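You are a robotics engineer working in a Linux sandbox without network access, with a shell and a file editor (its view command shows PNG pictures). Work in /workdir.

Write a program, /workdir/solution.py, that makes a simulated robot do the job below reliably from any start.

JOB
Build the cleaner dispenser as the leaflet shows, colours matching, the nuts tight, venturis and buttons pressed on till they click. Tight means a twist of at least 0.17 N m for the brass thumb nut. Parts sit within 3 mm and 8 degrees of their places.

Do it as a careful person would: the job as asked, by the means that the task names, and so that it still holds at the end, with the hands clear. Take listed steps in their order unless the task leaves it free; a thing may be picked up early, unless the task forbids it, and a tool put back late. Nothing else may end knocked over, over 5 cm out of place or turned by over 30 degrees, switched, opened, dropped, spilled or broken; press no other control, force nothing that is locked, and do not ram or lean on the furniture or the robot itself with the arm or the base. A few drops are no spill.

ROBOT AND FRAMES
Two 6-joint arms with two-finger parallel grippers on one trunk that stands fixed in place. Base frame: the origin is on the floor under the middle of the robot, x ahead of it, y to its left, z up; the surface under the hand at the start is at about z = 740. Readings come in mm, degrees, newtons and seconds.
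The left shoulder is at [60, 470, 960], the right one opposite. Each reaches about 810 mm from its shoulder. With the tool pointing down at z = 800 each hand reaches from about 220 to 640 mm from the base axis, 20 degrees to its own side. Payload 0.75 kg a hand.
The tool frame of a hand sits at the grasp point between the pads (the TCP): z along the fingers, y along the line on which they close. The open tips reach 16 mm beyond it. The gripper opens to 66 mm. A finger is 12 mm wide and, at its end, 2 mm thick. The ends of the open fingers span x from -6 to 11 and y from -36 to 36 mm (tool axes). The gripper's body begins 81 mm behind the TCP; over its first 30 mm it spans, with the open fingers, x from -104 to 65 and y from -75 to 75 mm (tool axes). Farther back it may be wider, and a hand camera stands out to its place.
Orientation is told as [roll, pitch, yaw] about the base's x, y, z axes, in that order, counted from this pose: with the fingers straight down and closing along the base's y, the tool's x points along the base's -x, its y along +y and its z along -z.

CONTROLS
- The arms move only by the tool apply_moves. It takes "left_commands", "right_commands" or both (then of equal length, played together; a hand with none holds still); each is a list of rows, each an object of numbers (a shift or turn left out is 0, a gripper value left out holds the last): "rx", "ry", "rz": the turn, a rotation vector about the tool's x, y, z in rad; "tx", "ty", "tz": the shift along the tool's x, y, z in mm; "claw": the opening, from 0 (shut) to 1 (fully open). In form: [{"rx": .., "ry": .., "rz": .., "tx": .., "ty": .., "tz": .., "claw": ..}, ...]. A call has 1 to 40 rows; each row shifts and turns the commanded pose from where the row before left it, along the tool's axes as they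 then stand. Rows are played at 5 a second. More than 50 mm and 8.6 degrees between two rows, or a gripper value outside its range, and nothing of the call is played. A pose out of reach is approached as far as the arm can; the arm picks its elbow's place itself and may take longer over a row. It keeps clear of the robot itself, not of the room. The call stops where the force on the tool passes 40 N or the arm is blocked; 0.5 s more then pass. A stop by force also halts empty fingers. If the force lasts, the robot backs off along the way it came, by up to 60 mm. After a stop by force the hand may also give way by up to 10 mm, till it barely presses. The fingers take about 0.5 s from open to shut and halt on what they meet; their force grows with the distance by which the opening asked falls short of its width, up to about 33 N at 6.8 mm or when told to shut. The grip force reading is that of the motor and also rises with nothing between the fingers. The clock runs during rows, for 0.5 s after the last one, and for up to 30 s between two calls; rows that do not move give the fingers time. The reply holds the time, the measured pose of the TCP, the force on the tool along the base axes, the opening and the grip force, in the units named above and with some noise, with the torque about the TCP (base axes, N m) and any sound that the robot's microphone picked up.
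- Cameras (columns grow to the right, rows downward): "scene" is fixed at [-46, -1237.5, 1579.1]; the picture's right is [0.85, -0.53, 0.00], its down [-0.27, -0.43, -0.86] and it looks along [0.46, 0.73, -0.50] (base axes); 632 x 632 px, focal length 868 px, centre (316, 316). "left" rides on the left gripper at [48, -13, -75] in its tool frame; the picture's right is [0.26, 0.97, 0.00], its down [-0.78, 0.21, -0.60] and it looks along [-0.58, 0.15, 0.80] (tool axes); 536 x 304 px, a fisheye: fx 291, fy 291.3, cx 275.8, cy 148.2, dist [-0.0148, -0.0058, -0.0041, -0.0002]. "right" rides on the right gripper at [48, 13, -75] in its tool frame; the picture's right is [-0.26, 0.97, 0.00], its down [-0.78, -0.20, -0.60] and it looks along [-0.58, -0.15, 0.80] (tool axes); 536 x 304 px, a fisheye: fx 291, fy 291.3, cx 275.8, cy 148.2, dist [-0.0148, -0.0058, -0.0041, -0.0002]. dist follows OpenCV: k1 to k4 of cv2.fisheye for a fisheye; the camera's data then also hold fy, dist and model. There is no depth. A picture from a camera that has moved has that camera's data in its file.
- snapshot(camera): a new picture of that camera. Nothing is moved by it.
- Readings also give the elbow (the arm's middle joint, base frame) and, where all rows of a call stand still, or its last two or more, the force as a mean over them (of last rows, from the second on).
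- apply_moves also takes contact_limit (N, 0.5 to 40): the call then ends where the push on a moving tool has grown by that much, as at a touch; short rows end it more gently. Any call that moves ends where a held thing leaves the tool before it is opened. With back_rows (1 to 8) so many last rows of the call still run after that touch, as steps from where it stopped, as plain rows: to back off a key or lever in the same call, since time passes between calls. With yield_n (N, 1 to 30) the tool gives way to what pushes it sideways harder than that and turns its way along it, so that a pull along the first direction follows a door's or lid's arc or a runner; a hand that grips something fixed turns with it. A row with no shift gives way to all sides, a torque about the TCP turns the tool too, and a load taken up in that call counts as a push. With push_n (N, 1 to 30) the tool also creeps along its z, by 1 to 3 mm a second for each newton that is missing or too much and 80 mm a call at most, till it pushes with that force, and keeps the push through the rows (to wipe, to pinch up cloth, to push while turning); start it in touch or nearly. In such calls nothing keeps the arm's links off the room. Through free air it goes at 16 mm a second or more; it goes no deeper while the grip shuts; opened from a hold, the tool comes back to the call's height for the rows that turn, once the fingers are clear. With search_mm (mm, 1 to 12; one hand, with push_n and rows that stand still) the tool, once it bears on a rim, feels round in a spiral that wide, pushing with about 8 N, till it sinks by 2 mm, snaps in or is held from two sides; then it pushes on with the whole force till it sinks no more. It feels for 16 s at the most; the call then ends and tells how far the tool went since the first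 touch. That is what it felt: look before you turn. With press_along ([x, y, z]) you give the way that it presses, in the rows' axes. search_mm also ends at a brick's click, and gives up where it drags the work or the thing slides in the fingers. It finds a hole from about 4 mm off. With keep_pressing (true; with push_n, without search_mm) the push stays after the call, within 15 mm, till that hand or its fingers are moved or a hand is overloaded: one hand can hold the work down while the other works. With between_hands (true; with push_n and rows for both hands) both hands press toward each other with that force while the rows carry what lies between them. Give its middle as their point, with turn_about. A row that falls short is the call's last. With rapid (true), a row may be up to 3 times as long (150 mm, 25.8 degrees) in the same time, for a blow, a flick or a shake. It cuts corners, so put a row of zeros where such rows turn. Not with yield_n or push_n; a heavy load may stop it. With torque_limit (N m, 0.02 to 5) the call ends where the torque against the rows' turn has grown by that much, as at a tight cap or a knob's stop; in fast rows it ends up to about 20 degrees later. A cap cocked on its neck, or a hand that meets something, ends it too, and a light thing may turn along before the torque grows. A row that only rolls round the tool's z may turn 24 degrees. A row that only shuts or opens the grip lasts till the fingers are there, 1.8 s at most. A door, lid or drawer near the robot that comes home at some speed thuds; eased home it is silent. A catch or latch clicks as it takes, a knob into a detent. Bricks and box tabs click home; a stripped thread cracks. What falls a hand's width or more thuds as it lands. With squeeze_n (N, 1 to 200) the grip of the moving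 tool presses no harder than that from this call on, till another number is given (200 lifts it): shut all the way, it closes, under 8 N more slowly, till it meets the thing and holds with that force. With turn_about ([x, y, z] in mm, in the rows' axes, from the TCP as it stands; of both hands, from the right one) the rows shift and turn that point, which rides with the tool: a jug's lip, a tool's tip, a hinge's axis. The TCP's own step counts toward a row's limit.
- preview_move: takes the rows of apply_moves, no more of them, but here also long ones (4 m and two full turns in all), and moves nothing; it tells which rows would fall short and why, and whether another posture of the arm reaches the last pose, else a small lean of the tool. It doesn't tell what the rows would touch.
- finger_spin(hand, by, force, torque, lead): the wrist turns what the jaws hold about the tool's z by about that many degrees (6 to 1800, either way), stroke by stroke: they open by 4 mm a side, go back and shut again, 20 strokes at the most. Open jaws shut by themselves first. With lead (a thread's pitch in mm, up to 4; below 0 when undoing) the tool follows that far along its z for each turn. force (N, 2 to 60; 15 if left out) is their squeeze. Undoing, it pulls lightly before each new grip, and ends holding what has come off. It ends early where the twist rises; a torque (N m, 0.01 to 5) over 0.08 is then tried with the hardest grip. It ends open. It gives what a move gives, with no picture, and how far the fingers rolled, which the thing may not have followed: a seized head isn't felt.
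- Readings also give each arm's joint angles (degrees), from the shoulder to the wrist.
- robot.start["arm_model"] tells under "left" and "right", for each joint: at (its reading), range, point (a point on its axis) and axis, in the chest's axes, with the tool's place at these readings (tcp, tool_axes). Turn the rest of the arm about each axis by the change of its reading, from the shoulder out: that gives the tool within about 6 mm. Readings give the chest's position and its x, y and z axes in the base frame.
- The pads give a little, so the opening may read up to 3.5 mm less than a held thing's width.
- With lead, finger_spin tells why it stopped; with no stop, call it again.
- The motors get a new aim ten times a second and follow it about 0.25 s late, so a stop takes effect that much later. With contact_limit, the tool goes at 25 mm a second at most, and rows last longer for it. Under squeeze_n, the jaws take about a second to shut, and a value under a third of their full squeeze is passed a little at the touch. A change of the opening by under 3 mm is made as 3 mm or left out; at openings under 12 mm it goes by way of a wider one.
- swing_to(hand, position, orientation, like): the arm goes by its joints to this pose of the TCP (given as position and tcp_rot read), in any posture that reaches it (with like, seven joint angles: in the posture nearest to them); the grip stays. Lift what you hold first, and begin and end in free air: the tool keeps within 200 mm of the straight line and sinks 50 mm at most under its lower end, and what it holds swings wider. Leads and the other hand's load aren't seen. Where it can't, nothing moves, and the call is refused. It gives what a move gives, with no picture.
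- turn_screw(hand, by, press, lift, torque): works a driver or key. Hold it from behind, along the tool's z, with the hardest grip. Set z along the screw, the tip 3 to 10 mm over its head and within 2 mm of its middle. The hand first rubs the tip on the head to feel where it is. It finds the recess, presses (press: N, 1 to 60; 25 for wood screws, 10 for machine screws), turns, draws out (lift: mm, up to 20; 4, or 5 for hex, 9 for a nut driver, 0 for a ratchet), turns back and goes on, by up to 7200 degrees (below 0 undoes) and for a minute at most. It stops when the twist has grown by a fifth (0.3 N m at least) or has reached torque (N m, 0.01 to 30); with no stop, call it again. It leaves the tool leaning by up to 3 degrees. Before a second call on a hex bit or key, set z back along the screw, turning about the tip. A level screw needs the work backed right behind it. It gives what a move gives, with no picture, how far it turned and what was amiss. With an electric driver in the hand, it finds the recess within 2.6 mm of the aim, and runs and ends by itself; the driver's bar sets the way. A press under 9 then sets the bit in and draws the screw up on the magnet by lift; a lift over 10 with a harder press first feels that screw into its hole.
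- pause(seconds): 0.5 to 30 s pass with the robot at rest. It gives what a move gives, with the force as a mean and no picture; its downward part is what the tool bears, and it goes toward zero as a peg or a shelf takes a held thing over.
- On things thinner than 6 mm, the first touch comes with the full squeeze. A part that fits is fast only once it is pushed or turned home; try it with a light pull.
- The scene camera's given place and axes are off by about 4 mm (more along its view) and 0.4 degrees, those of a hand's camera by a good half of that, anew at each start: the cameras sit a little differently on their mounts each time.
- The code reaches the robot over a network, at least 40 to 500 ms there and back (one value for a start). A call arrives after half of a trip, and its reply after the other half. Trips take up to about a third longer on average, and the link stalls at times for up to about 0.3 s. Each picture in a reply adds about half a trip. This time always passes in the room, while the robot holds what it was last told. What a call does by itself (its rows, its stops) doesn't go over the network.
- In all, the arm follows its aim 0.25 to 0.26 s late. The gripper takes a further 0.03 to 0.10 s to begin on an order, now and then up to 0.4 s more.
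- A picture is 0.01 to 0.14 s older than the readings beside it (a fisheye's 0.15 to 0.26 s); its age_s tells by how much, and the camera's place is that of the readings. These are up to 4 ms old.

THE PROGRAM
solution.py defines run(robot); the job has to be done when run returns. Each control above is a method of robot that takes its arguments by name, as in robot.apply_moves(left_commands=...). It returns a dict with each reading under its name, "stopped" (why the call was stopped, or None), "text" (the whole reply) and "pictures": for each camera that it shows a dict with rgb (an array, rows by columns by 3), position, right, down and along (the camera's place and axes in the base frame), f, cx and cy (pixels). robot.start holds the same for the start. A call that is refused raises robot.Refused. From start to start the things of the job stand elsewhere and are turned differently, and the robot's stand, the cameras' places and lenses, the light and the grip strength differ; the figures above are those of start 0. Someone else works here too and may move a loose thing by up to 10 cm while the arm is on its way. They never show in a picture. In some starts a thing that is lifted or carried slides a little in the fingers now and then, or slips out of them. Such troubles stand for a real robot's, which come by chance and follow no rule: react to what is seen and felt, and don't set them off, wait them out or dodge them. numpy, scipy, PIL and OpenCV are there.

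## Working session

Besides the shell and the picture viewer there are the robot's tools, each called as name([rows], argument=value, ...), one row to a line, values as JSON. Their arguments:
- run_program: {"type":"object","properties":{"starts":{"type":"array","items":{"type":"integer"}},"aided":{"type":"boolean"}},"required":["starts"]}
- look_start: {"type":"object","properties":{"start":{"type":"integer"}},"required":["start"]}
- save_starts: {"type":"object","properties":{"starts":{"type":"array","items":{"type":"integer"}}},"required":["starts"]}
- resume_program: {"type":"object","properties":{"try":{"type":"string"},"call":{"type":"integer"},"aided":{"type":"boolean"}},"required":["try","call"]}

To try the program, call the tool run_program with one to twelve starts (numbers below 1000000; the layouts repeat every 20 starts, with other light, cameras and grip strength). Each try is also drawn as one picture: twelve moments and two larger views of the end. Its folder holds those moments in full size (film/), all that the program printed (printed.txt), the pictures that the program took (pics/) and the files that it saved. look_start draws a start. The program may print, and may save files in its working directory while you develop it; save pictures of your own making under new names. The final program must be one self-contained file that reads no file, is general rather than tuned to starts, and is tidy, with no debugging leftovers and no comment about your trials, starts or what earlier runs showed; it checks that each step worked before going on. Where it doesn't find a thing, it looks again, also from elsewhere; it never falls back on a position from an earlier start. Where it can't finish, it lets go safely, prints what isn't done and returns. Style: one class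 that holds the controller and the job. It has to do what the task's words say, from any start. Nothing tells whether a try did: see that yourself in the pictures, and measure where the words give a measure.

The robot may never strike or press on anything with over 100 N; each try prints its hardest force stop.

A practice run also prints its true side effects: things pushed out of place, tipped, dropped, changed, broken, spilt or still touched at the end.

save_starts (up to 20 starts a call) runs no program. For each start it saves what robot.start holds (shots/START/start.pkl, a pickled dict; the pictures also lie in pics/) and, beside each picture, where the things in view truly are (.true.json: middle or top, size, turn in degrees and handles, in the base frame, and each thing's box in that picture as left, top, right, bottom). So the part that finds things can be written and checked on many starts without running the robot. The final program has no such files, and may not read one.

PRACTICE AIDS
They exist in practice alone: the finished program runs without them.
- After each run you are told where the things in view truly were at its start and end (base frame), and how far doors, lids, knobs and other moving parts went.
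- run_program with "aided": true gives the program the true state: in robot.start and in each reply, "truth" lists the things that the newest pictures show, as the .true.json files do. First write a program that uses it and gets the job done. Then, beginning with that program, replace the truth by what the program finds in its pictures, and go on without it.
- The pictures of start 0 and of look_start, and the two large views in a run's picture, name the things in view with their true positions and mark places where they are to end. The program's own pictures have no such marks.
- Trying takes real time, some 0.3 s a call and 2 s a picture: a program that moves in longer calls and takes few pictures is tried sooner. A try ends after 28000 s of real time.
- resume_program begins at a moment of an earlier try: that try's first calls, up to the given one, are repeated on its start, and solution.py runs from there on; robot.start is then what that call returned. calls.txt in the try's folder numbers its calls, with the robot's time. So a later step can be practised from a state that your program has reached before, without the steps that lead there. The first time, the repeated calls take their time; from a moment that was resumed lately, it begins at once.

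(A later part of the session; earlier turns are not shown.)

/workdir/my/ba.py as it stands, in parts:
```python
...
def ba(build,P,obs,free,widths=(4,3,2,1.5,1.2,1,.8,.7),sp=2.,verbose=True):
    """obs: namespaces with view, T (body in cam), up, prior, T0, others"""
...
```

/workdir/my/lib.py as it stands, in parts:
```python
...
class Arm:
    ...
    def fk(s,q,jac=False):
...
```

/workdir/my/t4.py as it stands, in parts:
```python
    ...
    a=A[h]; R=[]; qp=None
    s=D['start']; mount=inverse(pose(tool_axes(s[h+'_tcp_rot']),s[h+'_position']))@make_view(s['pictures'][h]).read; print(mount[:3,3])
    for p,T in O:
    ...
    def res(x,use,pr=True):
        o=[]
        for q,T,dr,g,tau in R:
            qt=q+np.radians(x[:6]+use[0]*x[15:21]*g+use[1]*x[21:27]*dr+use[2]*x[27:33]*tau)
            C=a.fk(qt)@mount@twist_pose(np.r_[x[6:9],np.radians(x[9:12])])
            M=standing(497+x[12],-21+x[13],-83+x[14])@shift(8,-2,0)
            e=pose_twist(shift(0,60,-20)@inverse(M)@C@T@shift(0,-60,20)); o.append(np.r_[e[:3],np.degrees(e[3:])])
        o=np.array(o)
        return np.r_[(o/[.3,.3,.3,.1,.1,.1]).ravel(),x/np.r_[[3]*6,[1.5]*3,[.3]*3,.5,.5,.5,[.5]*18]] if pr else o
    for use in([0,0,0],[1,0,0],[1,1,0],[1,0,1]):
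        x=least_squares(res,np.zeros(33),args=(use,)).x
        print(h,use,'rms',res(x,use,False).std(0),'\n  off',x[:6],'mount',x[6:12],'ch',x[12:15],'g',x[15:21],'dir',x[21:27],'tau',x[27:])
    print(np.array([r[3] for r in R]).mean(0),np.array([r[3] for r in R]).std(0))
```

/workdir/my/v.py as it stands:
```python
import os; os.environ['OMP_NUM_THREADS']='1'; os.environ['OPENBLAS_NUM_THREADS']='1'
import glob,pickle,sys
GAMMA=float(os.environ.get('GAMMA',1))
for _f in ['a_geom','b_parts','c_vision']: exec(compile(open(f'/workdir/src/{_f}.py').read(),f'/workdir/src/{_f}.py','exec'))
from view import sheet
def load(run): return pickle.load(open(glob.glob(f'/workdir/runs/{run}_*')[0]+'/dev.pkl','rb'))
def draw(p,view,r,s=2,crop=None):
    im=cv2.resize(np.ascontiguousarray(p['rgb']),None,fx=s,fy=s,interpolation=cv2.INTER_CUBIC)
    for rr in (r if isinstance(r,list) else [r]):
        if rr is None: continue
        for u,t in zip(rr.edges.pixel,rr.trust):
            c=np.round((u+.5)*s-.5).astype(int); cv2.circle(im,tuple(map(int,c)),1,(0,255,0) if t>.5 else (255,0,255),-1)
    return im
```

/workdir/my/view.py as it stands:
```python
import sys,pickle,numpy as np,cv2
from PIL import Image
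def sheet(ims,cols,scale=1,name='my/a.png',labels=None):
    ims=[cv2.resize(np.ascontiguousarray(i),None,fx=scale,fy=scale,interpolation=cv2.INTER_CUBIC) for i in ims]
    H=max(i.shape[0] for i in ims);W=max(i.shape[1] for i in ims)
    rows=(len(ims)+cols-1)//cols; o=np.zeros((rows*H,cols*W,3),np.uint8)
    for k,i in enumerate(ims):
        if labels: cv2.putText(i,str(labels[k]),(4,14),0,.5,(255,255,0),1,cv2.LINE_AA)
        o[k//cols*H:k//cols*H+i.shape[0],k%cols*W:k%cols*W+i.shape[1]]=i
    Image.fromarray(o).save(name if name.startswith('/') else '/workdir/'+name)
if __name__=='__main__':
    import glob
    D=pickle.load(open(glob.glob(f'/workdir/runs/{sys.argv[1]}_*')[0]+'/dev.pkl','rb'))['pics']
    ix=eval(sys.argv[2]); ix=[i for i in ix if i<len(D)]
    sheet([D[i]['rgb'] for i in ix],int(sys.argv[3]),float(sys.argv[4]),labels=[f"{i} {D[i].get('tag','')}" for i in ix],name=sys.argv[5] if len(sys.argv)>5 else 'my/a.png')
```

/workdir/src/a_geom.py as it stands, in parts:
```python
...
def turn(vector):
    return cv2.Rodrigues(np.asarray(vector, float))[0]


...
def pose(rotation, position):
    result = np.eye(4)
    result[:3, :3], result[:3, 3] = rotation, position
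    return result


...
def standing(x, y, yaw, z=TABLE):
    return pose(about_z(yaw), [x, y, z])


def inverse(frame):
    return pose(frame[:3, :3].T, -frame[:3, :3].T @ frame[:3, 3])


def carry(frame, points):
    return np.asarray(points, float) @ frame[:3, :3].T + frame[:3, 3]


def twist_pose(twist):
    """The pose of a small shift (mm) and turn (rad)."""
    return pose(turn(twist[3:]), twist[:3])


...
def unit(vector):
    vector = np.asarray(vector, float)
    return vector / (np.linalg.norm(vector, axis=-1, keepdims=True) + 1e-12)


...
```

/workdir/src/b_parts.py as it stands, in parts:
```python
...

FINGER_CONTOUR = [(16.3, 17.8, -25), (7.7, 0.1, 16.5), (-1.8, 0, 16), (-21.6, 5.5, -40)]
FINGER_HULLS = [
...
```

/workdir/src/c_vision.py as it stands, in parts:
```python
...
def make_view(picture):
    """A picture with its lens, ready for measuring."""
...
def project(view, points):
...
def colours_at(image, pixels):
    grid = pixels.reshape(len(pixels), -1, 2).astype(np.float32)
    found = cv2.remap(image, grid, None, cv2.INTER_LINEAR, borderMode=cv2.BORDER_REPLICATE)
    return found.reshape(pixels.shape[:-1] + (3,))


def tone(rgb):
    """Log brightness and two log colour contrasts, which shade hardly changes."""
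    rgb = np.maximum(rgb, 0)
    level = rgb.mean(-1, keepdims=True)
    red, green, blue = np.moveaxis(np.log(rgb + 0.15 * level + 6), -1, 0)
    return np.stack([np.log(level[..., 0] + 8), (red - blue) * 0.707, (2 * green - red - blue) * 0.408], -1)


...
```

View /workdir/my/a.png

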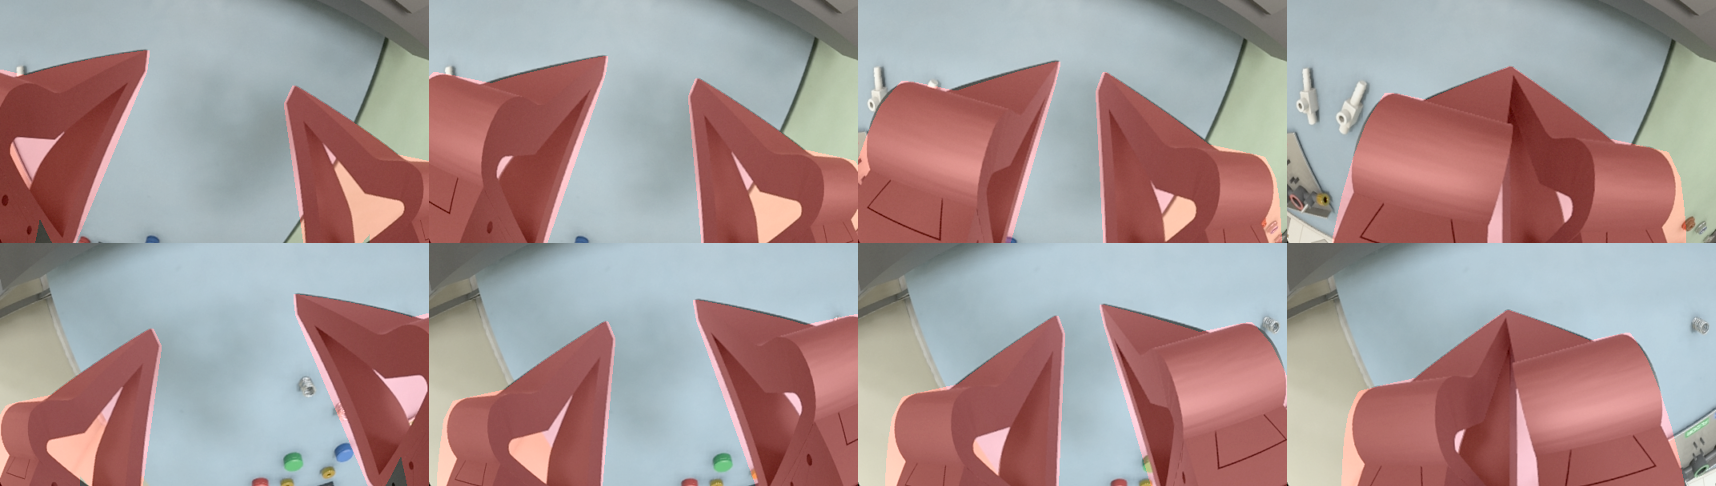

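```bash
cd /workdir; python3 - <<'E'
s=open('src/b_parts.py').read()
s=s[:s.index('FINGER_CONTOUR')]+'''FINGER_CONTOUR = [(16.92, 19.7, -25), (8.64, 0.37, 17.6), (-1.35, 0, 16.55), (-21.53, 5.54, -40)]
FINGER_HULLS = [
    FINGER_CONTOUR + [(-25, 7, -60), (19.6, 26, -40), (19.6, 5, -39), (10, 12, -70)],
    [(x, y, z) for y in (5, 25) for x, z in ((20, -39), (26, -42), (29.5, -48), (29, -54), (21, -60), (19, -80), (0, -80))]]


'''
open('src/b_parts.py','w').write(s)
s=open('my/t4.py').read()
s=s.replace("C=a.fk(qt)@mount","F,_,ax,pt=a.fk(qt,True); F[:3,3]+=use[3]*x[33:36]+use[4]*(x[36]*unit(pt[2]-pt[1])+x[37]*unit(pt[4]-pt[2])); F=twist_pose(np.r_[0,0,0,use[5]*np.radians(x[38:40]),0])@F; C=F@mount")
s=s.replace("[.5]*18]","[.5]*18,[4]*5,[.5]*2]").replace("np.zeros(33)","np.zeros(40)").replace("for use in([0,0,0],[1,0,0],[1,1,0],[1,0,1]):","for use in([0,0,0,1,0,0],[0,0,0,0,1,0],[0,0,0,0,0,1],[1,0,0,1,1,1]):")
s=s.replace(",'dir',x[21:27],'tau',x[27:])",",'ex',x[33:])").replace("print(mount[:3,3])","pass")
open('my/t4b.py','w').write(s)
E
python3 my/t4b.py | tr -s ' '
cat > my/t9.py <<'E'
from v import *
# rectify the leaflet's lower panels in every start by matching features to start 2
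S=[pickle.load(open(f'shots/{i}/start.pkl','rb'))['pictures']['scene'] for i in range(20)]
ims=[]
from scipy.optimize import least_squares
for i,p in enumerate(S):
    v=make_view(p); g=v.rgb.mean(-1); t=tone(v.rgb)
    # plane guess: find pose by maximising brightness contrast at the border
    def board(x):
        return standing(x[0],x[1],x[2])@pose(turn([0,np.radians(x[3]),0]),[0,0,0])
    def score(x,W=380,Hh=285):
        k=np.linspace(.03,.97,25); B=inverse(v.read)@board(x); o=0
        for d in(1.5,4):
          for sgn in(1,-1):
            e=d*sgn
            P=np.vstack([np.c_[0*k,(k-.5)*W,0*k+e],np.c_[0*k,(k-.5)*W,0*k+Hh-e],np.c_[0*k,0*k-W/2+e,k*Hh],np.c_[0*k,0*k+W/2-e,k*Hh]])
            o+=sgn*np.log(colours_at(v.rgb,project(v,carry(B,P))[None])[0].sum(-1)+20).mean()
        return o
    ims.append(cv2.resize(p['rgb'],(316,316),interpolation=cv2.INTER_AREA))
sheet(ims[6:],5,1.15)
E
python3 my/t9.py
```

```text
left [0, 0, 0, 1, 0, 0] rms [0.66 0.33 0.62 0.1 0.14 0.09] 
 off [-0.61 0. 0.21 0.7 1.72 -3.53] mount [ 0.47 1.03 -0.73 0.33 -0.02 0.01] ch [-0.06 0.01 0.36] g [ 0. -0. 0. 0. -0. -0.] ex [ 3.62 -0.93 -2.01 0. 0. 0. 0. ]
left [0, 0, 0, 0, 1, 0] rms [0.71 0.36 0.61 0.1 0.14 0.08] 
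 off [-0.82 0.13 0.16 0.7 1.65 -3.55] mount [ 0.45 0.39 0.32 0.32 -0.03 0. ] ch [-1. 1.05 0.54] g [ 0. -0. 0. -0. 0. 0.] ex [0. 0. 0. 0.56 0.87 0. 0. ]
left [0, 0, 0, 0, 0, 1] rms [0.7 0.35 0.59 0.11 0.14 0.08] 
 off [-1.01 0.01 0.36 0.77 1.47 -3.52] mount [ 0.63 0.22 0.59 0.34 -0.07 -0.03] ch [-0.84 0.84 0.76] g [ 0. -0. 0. -0. 0. 0.] ex [ 0. 0. 0. 0. 0. 0.2 -0.05]
left [1, 0, 0, 1, 1, 1] rms [0.64 0.31 0.53 0.1 0.13 0.08] 
 off [-0.77 -0.25 0.24 0.81 1.51 -3.56] mount [ 0.6 1.02 0.23 0.43 -0.05 -0.02] ch [-0.11 0.05 0.51] g [ 0. 0.03 0.07 0.15 0.49 -0.29] ex [ 7.06 -3.52 -0.3 -0.72 0.87 -0.07 -0.31]
[ 0. 8.43 3.71 0.11 0.09 -0. ] [0. 0.97 0.17 0.1 0.09 0.01]
right [0, 0, 0, 1, 0, 0] rms [0.22 0.25 0.33 0.12 0.09 0.05] 
 off [ 0.72 0.31 0.21 -2.12 -0.93 0.53] mount [ 1.1 -0.49 -2.6 -0.06 -0.09 -0.11] ch [ 0. -0.01 0.07] g [-0. -0. 0. 0. 0. -0.] ex [-0.22 0.51 0.25 0. 0. 0. 0. ]
right [0, 0, 0, 0, 1, 0] rms [0.23 0.23 0.32 0.12 0.09 0.05] 
 off [ 0.77 0.26 0.26 -2.12 -0.94 0.53] mount [ 0.99 -0.83 -2.2 -0.06 -0.09 -0.1 ] ch [-0.06 -0.08 0.13] g [ 0. 0. -0. 0. -0. -0.] ex [ 0. 0. 0. 0.76 -0.19 0. 0. ]
right [0, 0, 0, 0, 0, 1] rms [0.18 0.24 0.29 0.09 0.07 0.06] 
 off [ 0.41 0.35 0.24 -2.02 -1.03 0.55] mount [ 0.84 -0.47 -2.01 0.02 -0. -0.03] ch [-0.27 -0.24 -0.27] g [ 0. 0. -0. 0. 0. -0.] ex [-0. 0. 0. 0. 0. -0.17 -0.2 ]
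right [1, 0, 0, 1, 1, 1] rms [0.17 0.22 0.3 0.09 0.07 0.05] 
 off [ 0.47 0.25 0.34 -2.03 -0.92 0.52] mount [ 0.74 -0.27 -2.25 0.04 0.01 -0.02] ch [-0.01 0.01 -0.19] g [-0. -0. -0.04 0.01 0.03 -0.04] ex [ 0.61 -0.86 -2.24 0.54 -0.7 -0.22 -0.19]
[ 0. 7.64 3.59 0.09 0.08 -0. ] [0. 1.22 0.19 0.12 0.12 0.01]
```

View /workdir/my/a.png

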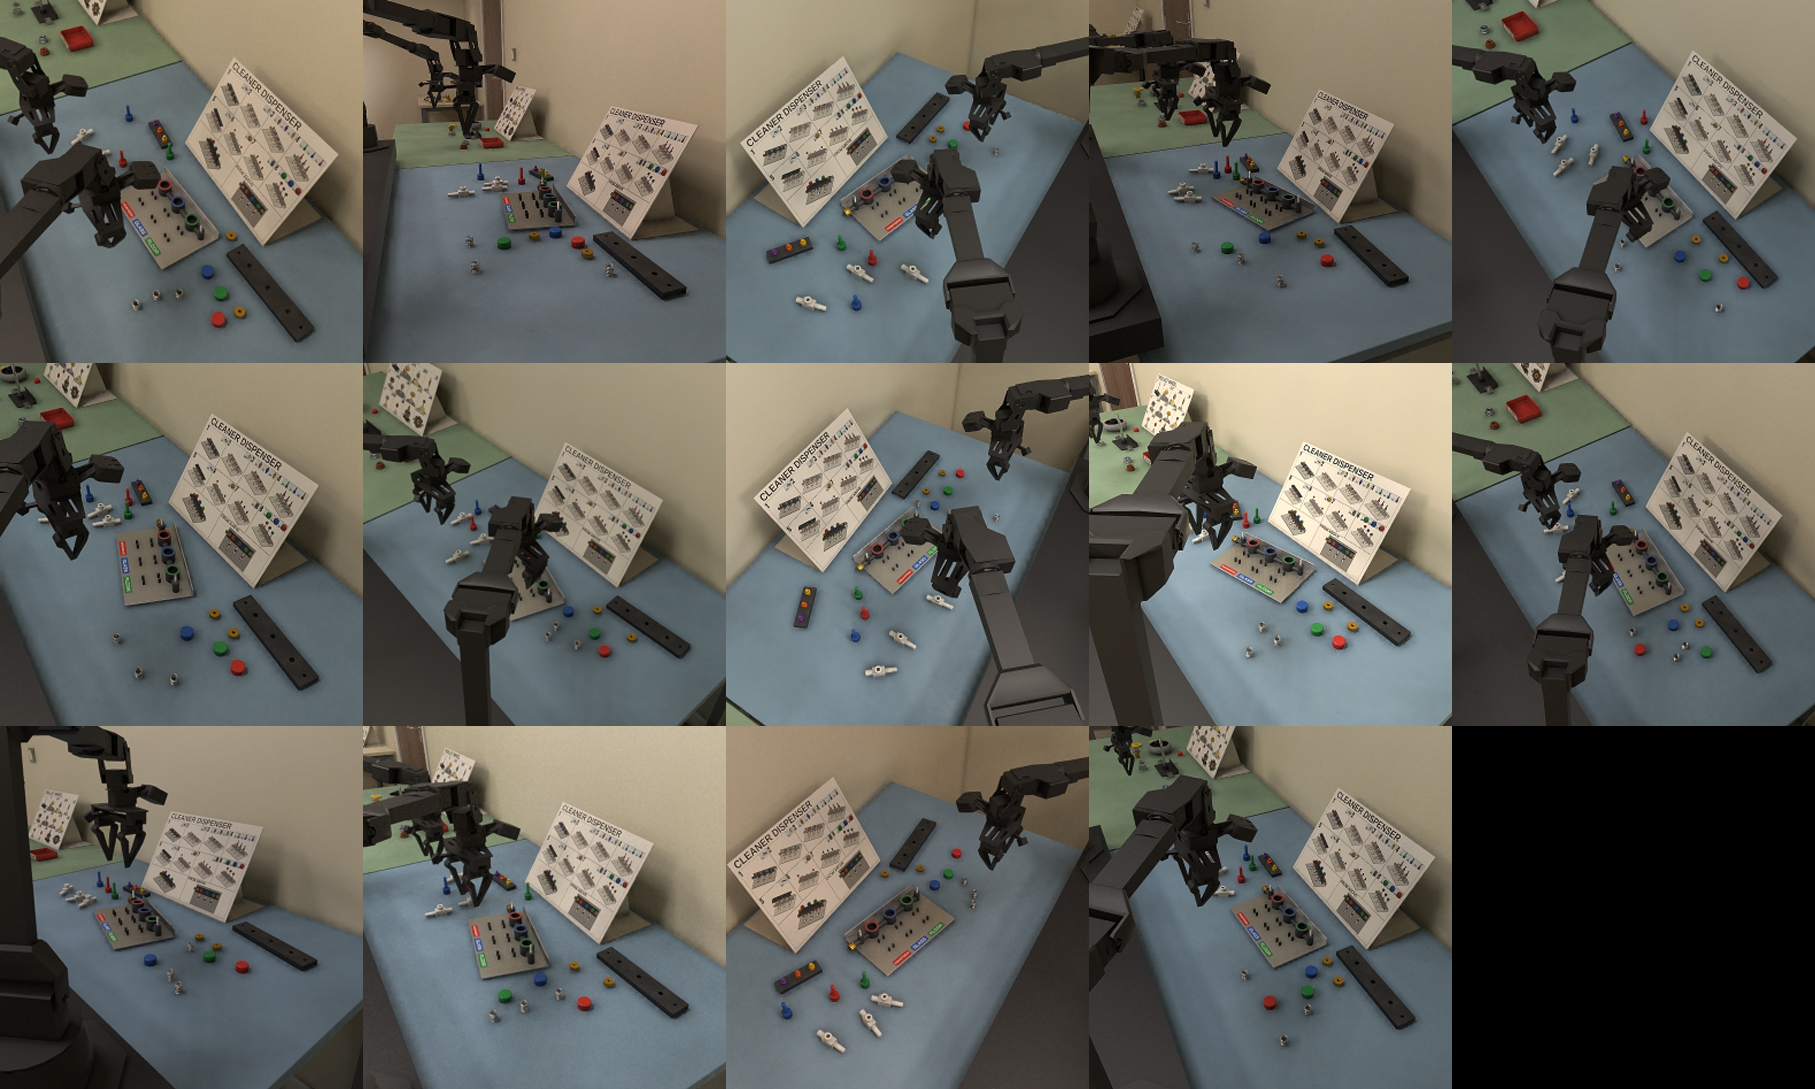

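```bash
cd /workdir; ls; ls my src runs; wc -l src/*.py my/*.py
```

```text
my
pics
runs
shots
solution.py
src
start0
my:
__pycache__
a.png
b.png
ba.py
cam.py
ch.pkl
ch1.0.pkl
ch1.6.pkl
ch2.2.pkl
lib.py
masks.pkl
models.py
scene_0.png
scene_12.png
scene_18.png
scene_6.png
sheet.py
t1.py
t2.py
t3.py
t4.py
t4b.py
t5.py
t6.py
t7.py
t8.py
t9.py
truth.py
v.py
view.py

runs:
002_start1
003_start2
004_start2
005_start2
006_start2
007_start2
008_start3

src:
a_geom.py
b_parts.py
c_vision.py
   85 src/a_geom.py
   38 src/b_parts.py
  313 src/c_vision.py
   39 my/ba.py
   32 my/cam.py
   86 my/lib.py
   14 my/models.py
   10 my/sheet.py
   17 my/t1.py
    5 my/t2.py
   19 my/t3.py
   37 my/t4.py
   37 my/t4b.py
   15 my/t5.py
   11 my/t6.py
   42 my/t7.py
   18 my/t8.py
   20 my/t9.py
   20 my/truth.py
   13 my/v.py
   15 my/view.py
  886 total
```

```bash
cd /workdir; cat src/a_geom.py src/b_parts.py
```

```text
from types import SimpleNamespace

import cv2
import numpy as np
from scipy.spatial.transform import Rotation

TABLE = 740.0
UP = np.array([0.0, 0.0, 1.0])
FINGERS_DOWN = np.diag([-1.0, 1.0, -1.0])


# ---------------------------------------------------------------- poses

def turn(vector):
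    return cv2.Rodrigues(np.asarray(vector, float))[0]


def turn_vector(rotation):
    return Rotation.from_matrix(rotation).as_rotvec()


def about_z(degrees):
    return turn(UP * np.radians(degrees))


def pose(rotation, position):
    result = np.eye(4)
    result[:3, :3], result[:3, 3] = rotation, position
    return result


def shift(x, y, z):
    return pose(np.eye(3), [x, y, z])


def standing(x, y, yaw, z=TABLE):
    return pose(about_z(yaw), [x, y, z])


def inverse(frame):
    return pose(frame[:3, :3].T, -frame[:3, :3].T @ frame[:3, 3])


def carry(frame, points):
    return np.asarray(points, float) @ frame[:3, :3].T + frame[:3, 3]


def twist_pose(twist):
    """The pose of a small shift (mm) and turn (rad)."""
    return pose(turn(twist[3:]), twist[:3])


def pose_twist(frame):
    return np.r_[frame[:3, 3], turn_vector(frame[:3, :3])]


def adjoint(frame):
    """Takes a twist from a frame's own axes and origin to those of its parent."""
    rotation = frame[:3, :3]
    result = np.kron(np.eye(2), rotation)
    result[:3, 3:] = np.cross(frame[:3, 3], rotation.T).T
    return result


def tool_axes(angles):
    return Rotation.from_euler("xyz", angles, degrees=True).as_matrix() @ FINGERS_DOWN


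def unit(vector):
    vector = np.asarray(vector, float)
    return vector / (np.linalg.norm(vector, axis=-1, keepdims=True) + 1e-12)


def heading(vector):
    return float(np.degrees(np.arctan2(vector[1], vector[0])))


def wrap(degrees, period=360.0):
    return (degrees + period / 2) % period - period / 2


def angle_between(a, b):
    return float(np.degrees(np.arccos(np.clip(unit(a) @ unit(b), -1, 1))))


# ---------------------------------------------------------------- the parts, in mm, standing on z = 0

COLOURS = {
    "table": (112, 134, 148), "steel": (142, 134, 120), "wall": (95, 90, 85), "stud": (190, 185, 175),
    "grey": (66, 64, 62), "hole": (20, 20, 20), "black": (50, 47, 45), "white": (200, 192, 180),
    "brass": (160, 112, 35), "red": (172, 48, 38), "blue": (48, 82, 150), "green": (52, 120, 60),
    "yellow": (205, 155, 30), "purple": (105, 48, 135), "orange": (200, 85, 28), "wire": (150, 148, 142),
    "port": (95, 88, 80)}


def block(colour, x, y, z, drawn=True):
    return np.mean([x, y, z], 1), np.ptp([x, y, z], axis=1) / 2, (0, 0, 0), COLOURS[colour], drawn


def rod(colour, radius, span, at=(0, 0), axis=2, drawn=True):
    return (np.insert(np.array(at, float), axis, np.mean(span)), np.insert([radius * 1.0] * 2, axis, np.ptp(span) / 2),
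            np.arange(3) != axis, COLOURS[colour], drawn)


def spot(colour, radius, z, at=(0, 0), layer=1):
    return rod(colour, radius, (z, z + 0.02 * layer), at)


def make_solid(pieces):
    centre, half, across, colour, drawn = (np.array(column) for column in zip(*pieces))
    low, high = (centre - half).min(0), (centre + half).max(0)
    across = across.astype(bool)
    return SimpleNamespace(centre=centre, half=half, across=across, round=across.any(1),
                           radius=(half * across).max(1), colour=colour.astype(float), drawn=drawn,
                           low=low, high=high, middle=(low + high) / 2, extent=np.linalg.norm(high - low) / 2)


FINGER_CONTOUR = [(16.92, 19.7, -25), (8.64, 0.37, 17.6), (-1.35, 0, 16.55), (-21.53, 5.54, -40)]
FINGER_HULLS = [
    FINGER_CONTOUR + [(-25, 7, -60), (19.6, 26, -40), (19.6, 5, -39), (10, 12, -70)],
    [(x, y, z) for y in (5, 25) for x, z in ((20, -39), (26, -42), (29.5, -48), (29, -54), (21, -60), (19, -80), (0, -80))]]
```

```bash
cd /workdir; cat src/c_vision.py
```

```text
# ---------------------------------------------------------------- cameras

def make_view(picture):
    """A picture with its lens, ready for measuring."""
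    rgb = np.asarray(picture["rgb"], np.float32)
    axes = np.array([picture["right"], picture["down"], picture["along"]], float).T
    view = SimpleNamespace(
        rgb=cv2.GaussianBlur(rgb, (0, 0), 0.6), size=np.array(rgb.shape[1::-1]), dist=picture.get("dist"),
        focal=np.array([picture["f"], picture.get("fy", picture["f"])], float),
        centre=np.array([picture["cx"], picture["cy"]], float) - 0.5,
        read=pose(Rotation.from_matrix(axes).as_matrix(), picture["position"]),
        hidden=np.zeros(rgb.shape[:2], bool), balance=np.zeros(3))
    return view


def distort(view, angle):
    return angle * (1 + sum(k * angle ** (2 * i + 2) for i, k in enumerate(view.dist)))


def project(view, points):
    points = np.asarray(points, float)
    if view.dist is None:
        return points[..., :2] / np.maximum(points[..., 2:], 1e-6) * view.focal + view.centre
    radius = np.hypot(points[..., 0], points[..., 1]) + 1e-9
    angle = np.minimum(np.arctan2(radius, points[..., 2]), 1.5)
    return points[..., :2] * (distort(view, angle) / radius)[..., None] * view.focal + view.centre


def sight_lines(view, pixels):
    flat = (np.asarray(pixels, float) - view.centre) / view.focal
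    radius = np.hypot(flat[..., 0], flat[..., 1]) + 1e-9
    angles = np.linspace(0, 1.5, 600)
    angle = np.arctan(radius) if view.dist is None else np.interp(radius, distort(view, angles), angles)
    return np.concatenate([flat * (np.sin(angle) / radius)[..., None], np.cos(angle)[..., None]], -1)


def is_shown(view, pixels, border=3):
    inside = np.all((pixels >= border) & (pixels <= view.size - 1 - border), -1)
    at = np.clip(np.round(pixels).astype(int), 0, view.size - 1)
    return inside & ~view.hidden[at[..., 1], at[..., 0]]


def colours_at(image, pixels):
    grid = pixels.reshape(len(pixels), -1, 2).astype(np.float32)
    found = cv2.remap(image, grid, None, cv2.INTER_LINEAR, borderMode=cv2.BORDER_REPLICATE)
    return found.reshape(pixels.shape[:-1] + (3,))


def tone(rgb):
    """Log brightness and two log colour contrasts, which shade hardly changes."""
    rgb = np.maximum(rgb, 0)
    level = rgb.mean(-1, keepdims=True)
    red, green, blue = np.moveaxis(np.log(rgb + 0.15 * level + 6), -1, 0)
    return np.stack([np.log(level[..., 0] + 8), (red - blue) * 0.707, (2 * green - red - blue) * 0.408], -1)


# ---------------------------------------------------------------- solids

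def cast(solid, origin, lines):
    """Where lines from one point first meet a solid: distance, piece and normal."""
    offset = (origin - solid.centre)[None]
    reciprocal = 1 / np.where(np.abs(lines) < 1e-9, 1e-9, lines)[:, None]
    middle, spread = -offset * reciprocal, solid.half[None] * np.abs(reciprocal)
    enter, leave = middle - spread, middle + spread
    enter = np.where(solid.across[None], -np.inf, enter)
    leave = np.where(solid.across[None], np.inf, leave)
    face = enter.argmax(2)
    near, far = enter.max(2), leave.min(2)
    a = lines ** 2 @ solid.across.T + 1e-12
    b = lines @ (offset[0] * solid.across).T
    c = (offset[0] ** 2 * solid.across).sum(1) - solid.radius ** 2
    root = np.sqrt(np.maximum(b * b - a * c, 0))
    on_barrel = solid.round & ((-b - root) / a > near)
    near = np.where(on_barrel, (-b - root) / a, near)
    far = np.where(solid.round, np.minimum(far, (-b + root) / a), far)
    near = np.where((near < far) & (near > 0), near, np.inf)
    piece = near.argmin(1)
    each = np.arange(len(lines))
    distance = near[each, piece]
    radial = (origin + np.minimum(distance, 1e5)[:, None] * lines - solid.centre[piece]) * solid.across[piece]
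    flat = -np.eye(3)[face[each, piece]] * np.sign(lines)
    barrel = on_barrel[each, piece]
    return distance, piece * 4 + np.where(barrel, 3, face[each, piece]), np.where(barrel[:, None], unit(radial), flat)


def outline(solid, origin, step):
    """Points on a solid's edges and contours as seen from a point, an angle of step apart."""
    pieces, spots, tangents = [], [], []
    eye = np.eye(3)
    for index in np.flatnonzero(solid.drawn):
        half, gap = solid.half[index], step * np.linalg.norm(origin - solid.centre[index])
        toward = origin - solid.centre[index]
        lines = []
        if solid.round[index]:
            axis = int(np.argmin(solid.across[index]))
            first, second, radius = (axis + 1) % 3, (axis + 2) % 3, solid.radius[index]
            angles = np.linspace(0, 2 * np.pi, max(8, int(2 * np.pi * radius / gap)), endpoint=False)[:, None]
            for end in (1, -1) if half[axis] > 0.2 else (1 if toward[axis] > 0 else -1,):
                spots.append(np.cos(angles) * eye[first] + np.sin(angles) * eye[second] + end * eye[axis])
                tangents.append(np.cos(angles) * eye[second] - np.sin(angles) * eye[first])
                pieces.append(np.full(len(angles), index))
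            away = np.hypot(toward[first], toward[second])
            if away > radius:
                for side in (1, -1):
                    angle = np.arctan2(toward[second], toward[first]) + side * np.arccos(radius / away)
                    lines.append((np.cos(angle) * eye[first] + np.sin(angle) * eye[second], axis))
        else:
            for axis in range(3):
                first, second = (axis + 1) % 3, (axis + 2) % 3
                for a, b in ((1, 1), (1, -1), (-1, 1), (-1, -1)):
                    facing = a * toward[first] > half[first] or b * toward[second] > half[second]
                    if facing and (half[2] > 0.2 or axis == 2 or (a if first == 2 else b) > 0):
                        lines.append((a * eye[first] + b * eye[second], axis))
        for base, axis in lines:
            count = int(2 * half[axis] / gap + 0.5)
            along = (np.arange(count)[:, None] + 0.5) / max(count, 1) * 2 - 1
            spots.append(base + along * eye[axis])
            tangents.append(np.tile(eye[axis], (count, 1)))
            pieces.append(np.full(count, index))
    return np.concatenate(pieces), np.concatenate(spots), np.concatenate(tangents)


def render(view, bodies, pixels, up):
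    """What the pixels should show, given solids and their poses in the camera's frame."""
    lines = sight_lines(view, pixels)
    depth = np.full(len(lines), np.inf)
    label = np.full(len(lines), -1)
    colour = np.tile(np.array(COLOURS["table"], float), (len(lines), 1))
    for number, (solid, frame) in enumerate(bodies):
        middle = carry(frame, solid.middle)
        near = np.flatnonzero(middle @ middle - np.maximum(lines @ middle, 0) ** 2 < solid.extent ** 2)
        if len(near):
            distance, face, normal = cast(solid, inverse(frame)[:3, 3], lines[near] @ frame[:3, :3])
            front = distance < depth[near]
            light = 0.72 + 0.28 * normal[front] @ (up @ frame[:3, :3])
            near = near[front]
            depth[near], label[near] = distance[front], number * 1000 + face[front]
            colour[near] = solid.colour[face[front] // 4] * light[:, None]
    return depth, label, colour


def edge_points(view, bodies, chosen, up, spacing):
    """The visible edge points of the chosen bodies, with the colours due on their two sides."""
    rows = []
    for number in chosen:
        solid, frame = bodies[number]
        piece, spot, tangent = outline(solid, inverse(frame)[:3, 3], spacing / view.focal[0])
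        point = carry(frame, solid.centre[piece] + spot * solid.half[piece])
        rows.append(np.c_[point, tangent @ frame[:3, :3].T, number * 250 + piece, spot])
    rows = np.vstack(rows)
    rows = rows[(rows[:, 2] > 5) & is_shown(view, project(view, rows[:, :3]))]
    point, pixel = rows[:, :3], project(view, rows[:, :3])
    along = project(view, point + 0.05 * rows[:, 3:6]) - pixel
    normal = unit(along)[:, ::-1] * [1, -1]
    probes = pixel[:, None] + normal[:, None] * np.array([-2.0, -0.2, 0.2, 2.0])[:, None]
    depth, label, colour = render(view, bodies, probes.reshape(-1, 2), up)
    depth, label, colour = depth.reshape(-1, 4), label.reshape(-1, 4), colour.reshape(-1, 4, 3)
    distance = np.linalg.norm(point, axis=1)
    own = (label[:, 1:3] // 4 == rows[:, 6:7]) & (np.abs(depth[:, 1:3] - distance[:, None]) < 3 + 0.02 * distance[:, None])
    due = tone(colour[:, [0, 3]])
    contrast = np.linalg.norm((due[:, 1] - due[:, 0]) * [1, 2, 2], axis=1)
    clean = np.abs(tone(colour[:, 1:3]) - due).max((1, 2)) < 0.2 + 0.15 * contrast
    keep = own.any(1) & (label[:, 1] != label[:, 2]) & (contrast > 0.2) & clean
    return SimpleNamespace(point=point[keep], pixel=pixel[keep], normal=normal[keep], due=due[keep],
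                           step=unit(colour[keep, 3] - colour[keep, 0]), open=label[keep][:, [0, 3]] < 0,
                           piece=rows[keep, 6].astype(int), spot=rows[keep, 7:])


def edge_likeness(view, edges, before, after):
    """How well (0 to 1) the tones found on both sides of each edge point fit those that are due."""
    due, open_side = edges.due[:, None], edges.open[:, None]
    found = np.stack([before, after], 2) - view.balance
    slack = 0.11 + 0.22 * np.linalg.norm(due[..., 1:], axis=-1)
    slack = slack + 0.1 * np.linalg.norm(due[:, :, 0, 1:] - due[:, :, 1, 1:], axis=-1)[..., None]
    hue = np.exp(-0.5 * ((found[..., 1:] - due[..., 1:]) ** 2).sum(-1) / slack ** 2)
    hue = np.where(open_side, 0.3 + 0.7 * hue, hue).prod(-1)
    jump, due_jump = found[:, :, 1] - found[:, :, 0], due[:, :, 1] - due[:, :, 0]
    bright = np.exp(-0.5 * ((jump[..., 0] - due_jump[..., 0]) / (0.3 + 0.45 * np.abs(due_jump[..., 0]))) ** 2)
    weights = np.array([1.0, 4.0, 4.0])
    share = (jump * due_jump) @ weights / (due_jump ** 2 @ weights)
    return hue * bright * np.clip(share * 3, 0, 1)


def best_shifts(view, edges, reach, count):
    """The shifts of the whole outline in the picture that fit best."""
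    stride = 2 if reach < 45 else 3
    line = np.arange(-(int(reach) // stride), int(reach) // stride + 1) * stride
    grid = np.stack(np.meshgrid(line, line), -1).reshape(-1, 2)
    some = slice(None, None, max(1, len(edges.point) // 140))
    edges = SimpleNamespace(**{name: values[some] for name, values in vars(edges).items()})
    places = edges.pixel[:, None] + grid
    tones = tone(view.rgb).astype(np.float32)
    sides = [colours_at(tones, places + side * edges.normal[:, None]) for side in (-2.5, 2.5)]
    likeness = np.where(is_shown(view, places), edge_likeness(view, edges, *sides), 0.1)
    score = likeness.mean(0) * (1 - 0.25 * (grid ** 2).sum(1) / reach ** 2)
    found = []
    for _ in range(count):
        best = grid[score.argmax()]
        if found and score.max() < 0.7 * found[0][1]:
            break
        found.append((best, score.max()))
        score[np.linalg.norm(grid - best, axis=1) < 7] = -1
    return [best for best, _ in found]


def edge_candidates(view, edges, reach):
    """Along each edge point's normal: where the picture has edges, and how well each fits."""
    offsets = np.arange(-reach - 2, reach + 2.1, 0.5)
    places = edges.pixel[:, None] + edges.normal[:, None] * offsets[:, None]
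    aside = edges.normal[:, None, ::-1] * [1, -1]
    profile = sum(colours_at(view.rgb, places + k * aside) for k in (-1, 0, 1)) / 3
    level = (profile * edges.step[:, None]).sum(-1)
    slope = level[:, 2:] - level[:, :-2]
    left, mid, right = slope[:, 2:-4], slope[:, 3:-3], slope[:, 4:-2]
    peak = (mid > left) & (mid >= right) & (mid > 1.2) & is_shown(view, places[:, 4:-4])
    where = offsets[4:-4] + 0.25 * (left - right) / np.minimum(left + right - 2 * mid, -1e-6) * peak
    tones = tone(profile)
    return where, edge_likeness(view, edges, tones[:, :-8], tones[:, 8:]) * peak


def pixel_jacobian(view, points):
    """How pixels move with a twist of the points in the camera's frame."""
    base = project(view, points)
    by_shift = np.stack([(project(view, points + 0.01 * axis) - base) / 0.01 for axis in np.eye(3)], -1)
    return np.concatenate([by_shift, np.cross(points[:, None], by_shift)], -1)


def settle_outline(view, edges_at, prior, twist):
    """Draws an outline onto the picture's edges, from a first twist."""
    weight_of_prior = np.linalg.inv(prior)
    for reach, widths in ((8, (4, 3, 2.2, 1.6)), (5, (2.2, 1.5, 1.1)), (3, (1.2, 0.9, 0.7, 0.7))):
        edges = edges_at(twist_pose(twist))
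        if len(edges.point) < 8:
            return None
        where, likeness = edge_candidates(view, edges, reach)
        slopes = np.einsum("ni,nij->nj", edges.normal, pixel_jacobian(view, edges.point))
        change = np.zeros(6)
        for width in widths:
            miss = where - (slopes @ change)[:, None]
            share = likeness * np.exp(-0.5 * (miss / width) ** 2)
            total = share.sum(1)
            trust = total / (total + 0.1)
            scale = 1 / (max(width, 0.8) ** 2 * max(1.0, np.sqrt(trust.sum() / 12)))
            miss = (share * miss).sum(1) / (total + 1e-9)
            information = scale * slopes.T @ (slopes * trust[:, None])
            pull = scale * slopes.T @ (trust * miss)
            last = np.linalg.solve(information + weight_of_prior, pull - weight_of_prior @ (twist + change))
            change = change + last
        twist = pose_twist(twist_pose(change) @ twist_pose(twist))
    return SimpleNamespace(twist=twist, information=information, pull=pull - information @ last,
                           quality=float(trust.mean()), support=float(trust.sum()), edges=edges, trust=trust,
                           miss=miss + slopes @ (change - last), surprise=float(twist @ weight_of_prior @ twist))


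def fit_outline(view, edges_at, prior, tries=2):
    """Finds the twist (camera frame) that lays an outline on the picture; None if it is out of sight."""
    edges = edges_at(np.eye(4))
    if len(edges.point) < 8:
        return None
    slopes = pixel_jacobian(view, edges.point)
    mean = slopes.mean(0)
    spread = mean @ prior @ mean.T
    reach = min(3 * np.sqrt(np.linalg.eigvalsh(spread)[1]), 75)
    starts = [np.zeros(2)] if reach < 6 else best_shifts(view, edges, reach, tries)
    gain = prior @ mean.T @ np.linalg.inv(spread + np.eye(2))
    results = [settle_outline(view, edges_at, prior, gain @ start) for start in starts]
    results = [result for result in results if result is not None]
    return max(results, key=lambda r: r.quality * r.support ** 0.25 * np.exp(-r.surprise / 200), default=None)


def fit(view, bodies, chosen, up, prior, tries=2):
    """Fits the chosen bodies as one rigid group, the others hiding what they hide."""
    def edges_at(move):
        moved = [(solid, move @ frame if k in chosen else frame) for k, (solid, frame) in enumerate(bodies)]
        return edge_points(view, moved, chosen, up, 4.0)
    return fit_outline(view, edges_at, prior, tries)


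def finger_points(points, side, opening):
    points = np.array(points, float)
    points[..., 1] = side * (points[..., 1] + opening / 2)
    return points


def finger_edges(view, tool, opening, contour=None):
    """The fingers' own contour, for a pose of the tool in the camera's frame."""
    contour = np.array(FINGER_CONTOUR if contour is None else contour)
    points, normals = [], []
    for side in (-1, 1):
        corners = carry(tool, finger_points(contour, side, opening))
        for start, end, count in zip(corners, corners[1:], (22, 7, 22)):
            line = start + np.linspace(0.06, 0.94, count)[:, None] * (end - start)
            along = unit(project(view, line + 0.01 * (end - start)) - project(view, line))
            points.append(line)
            normals.append(along[:, ::-1] * [-side, side])
    points, normals = np.vstack(points), np.vstack(normals)
    count = len(points)
    due = tone(np.array([COLOURS["black"], COLOURS["table"]], float))
    return SimpleNamespace(point=points, pixel=project(view, points), normal=normals, due=np.tile(due, (count, 1, 1)),
                           step=np.full((count, 3), 0.577), open=np.tile([False, True], (count, 1)),
                           piece=np.zeros(count, int), spot=np.zeros((count, 3)))


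def finger_mask(view, tool, opening):
    mask = np.zeros(view.hidden.shape, np.uint8)
    for side in (-1, 1):
        for hull in FINGER_HULLS:
            corners = carry(tool, finger_points(hull, side, opening))
            between = corners[:, None, None] + np.linspace(0, 0.5, 4)[:, None] * (corners[None] - corners[:, None])[:, :, None]
            cv2.fillConvexPoly(mask, cv2.convexHull(np.round(project(view, between.reshape(-1, 3))).astype(np.int32)), 1)
    return cv2.dilate(mask, np.ones((5, 5), np.uint8)) > 0
```

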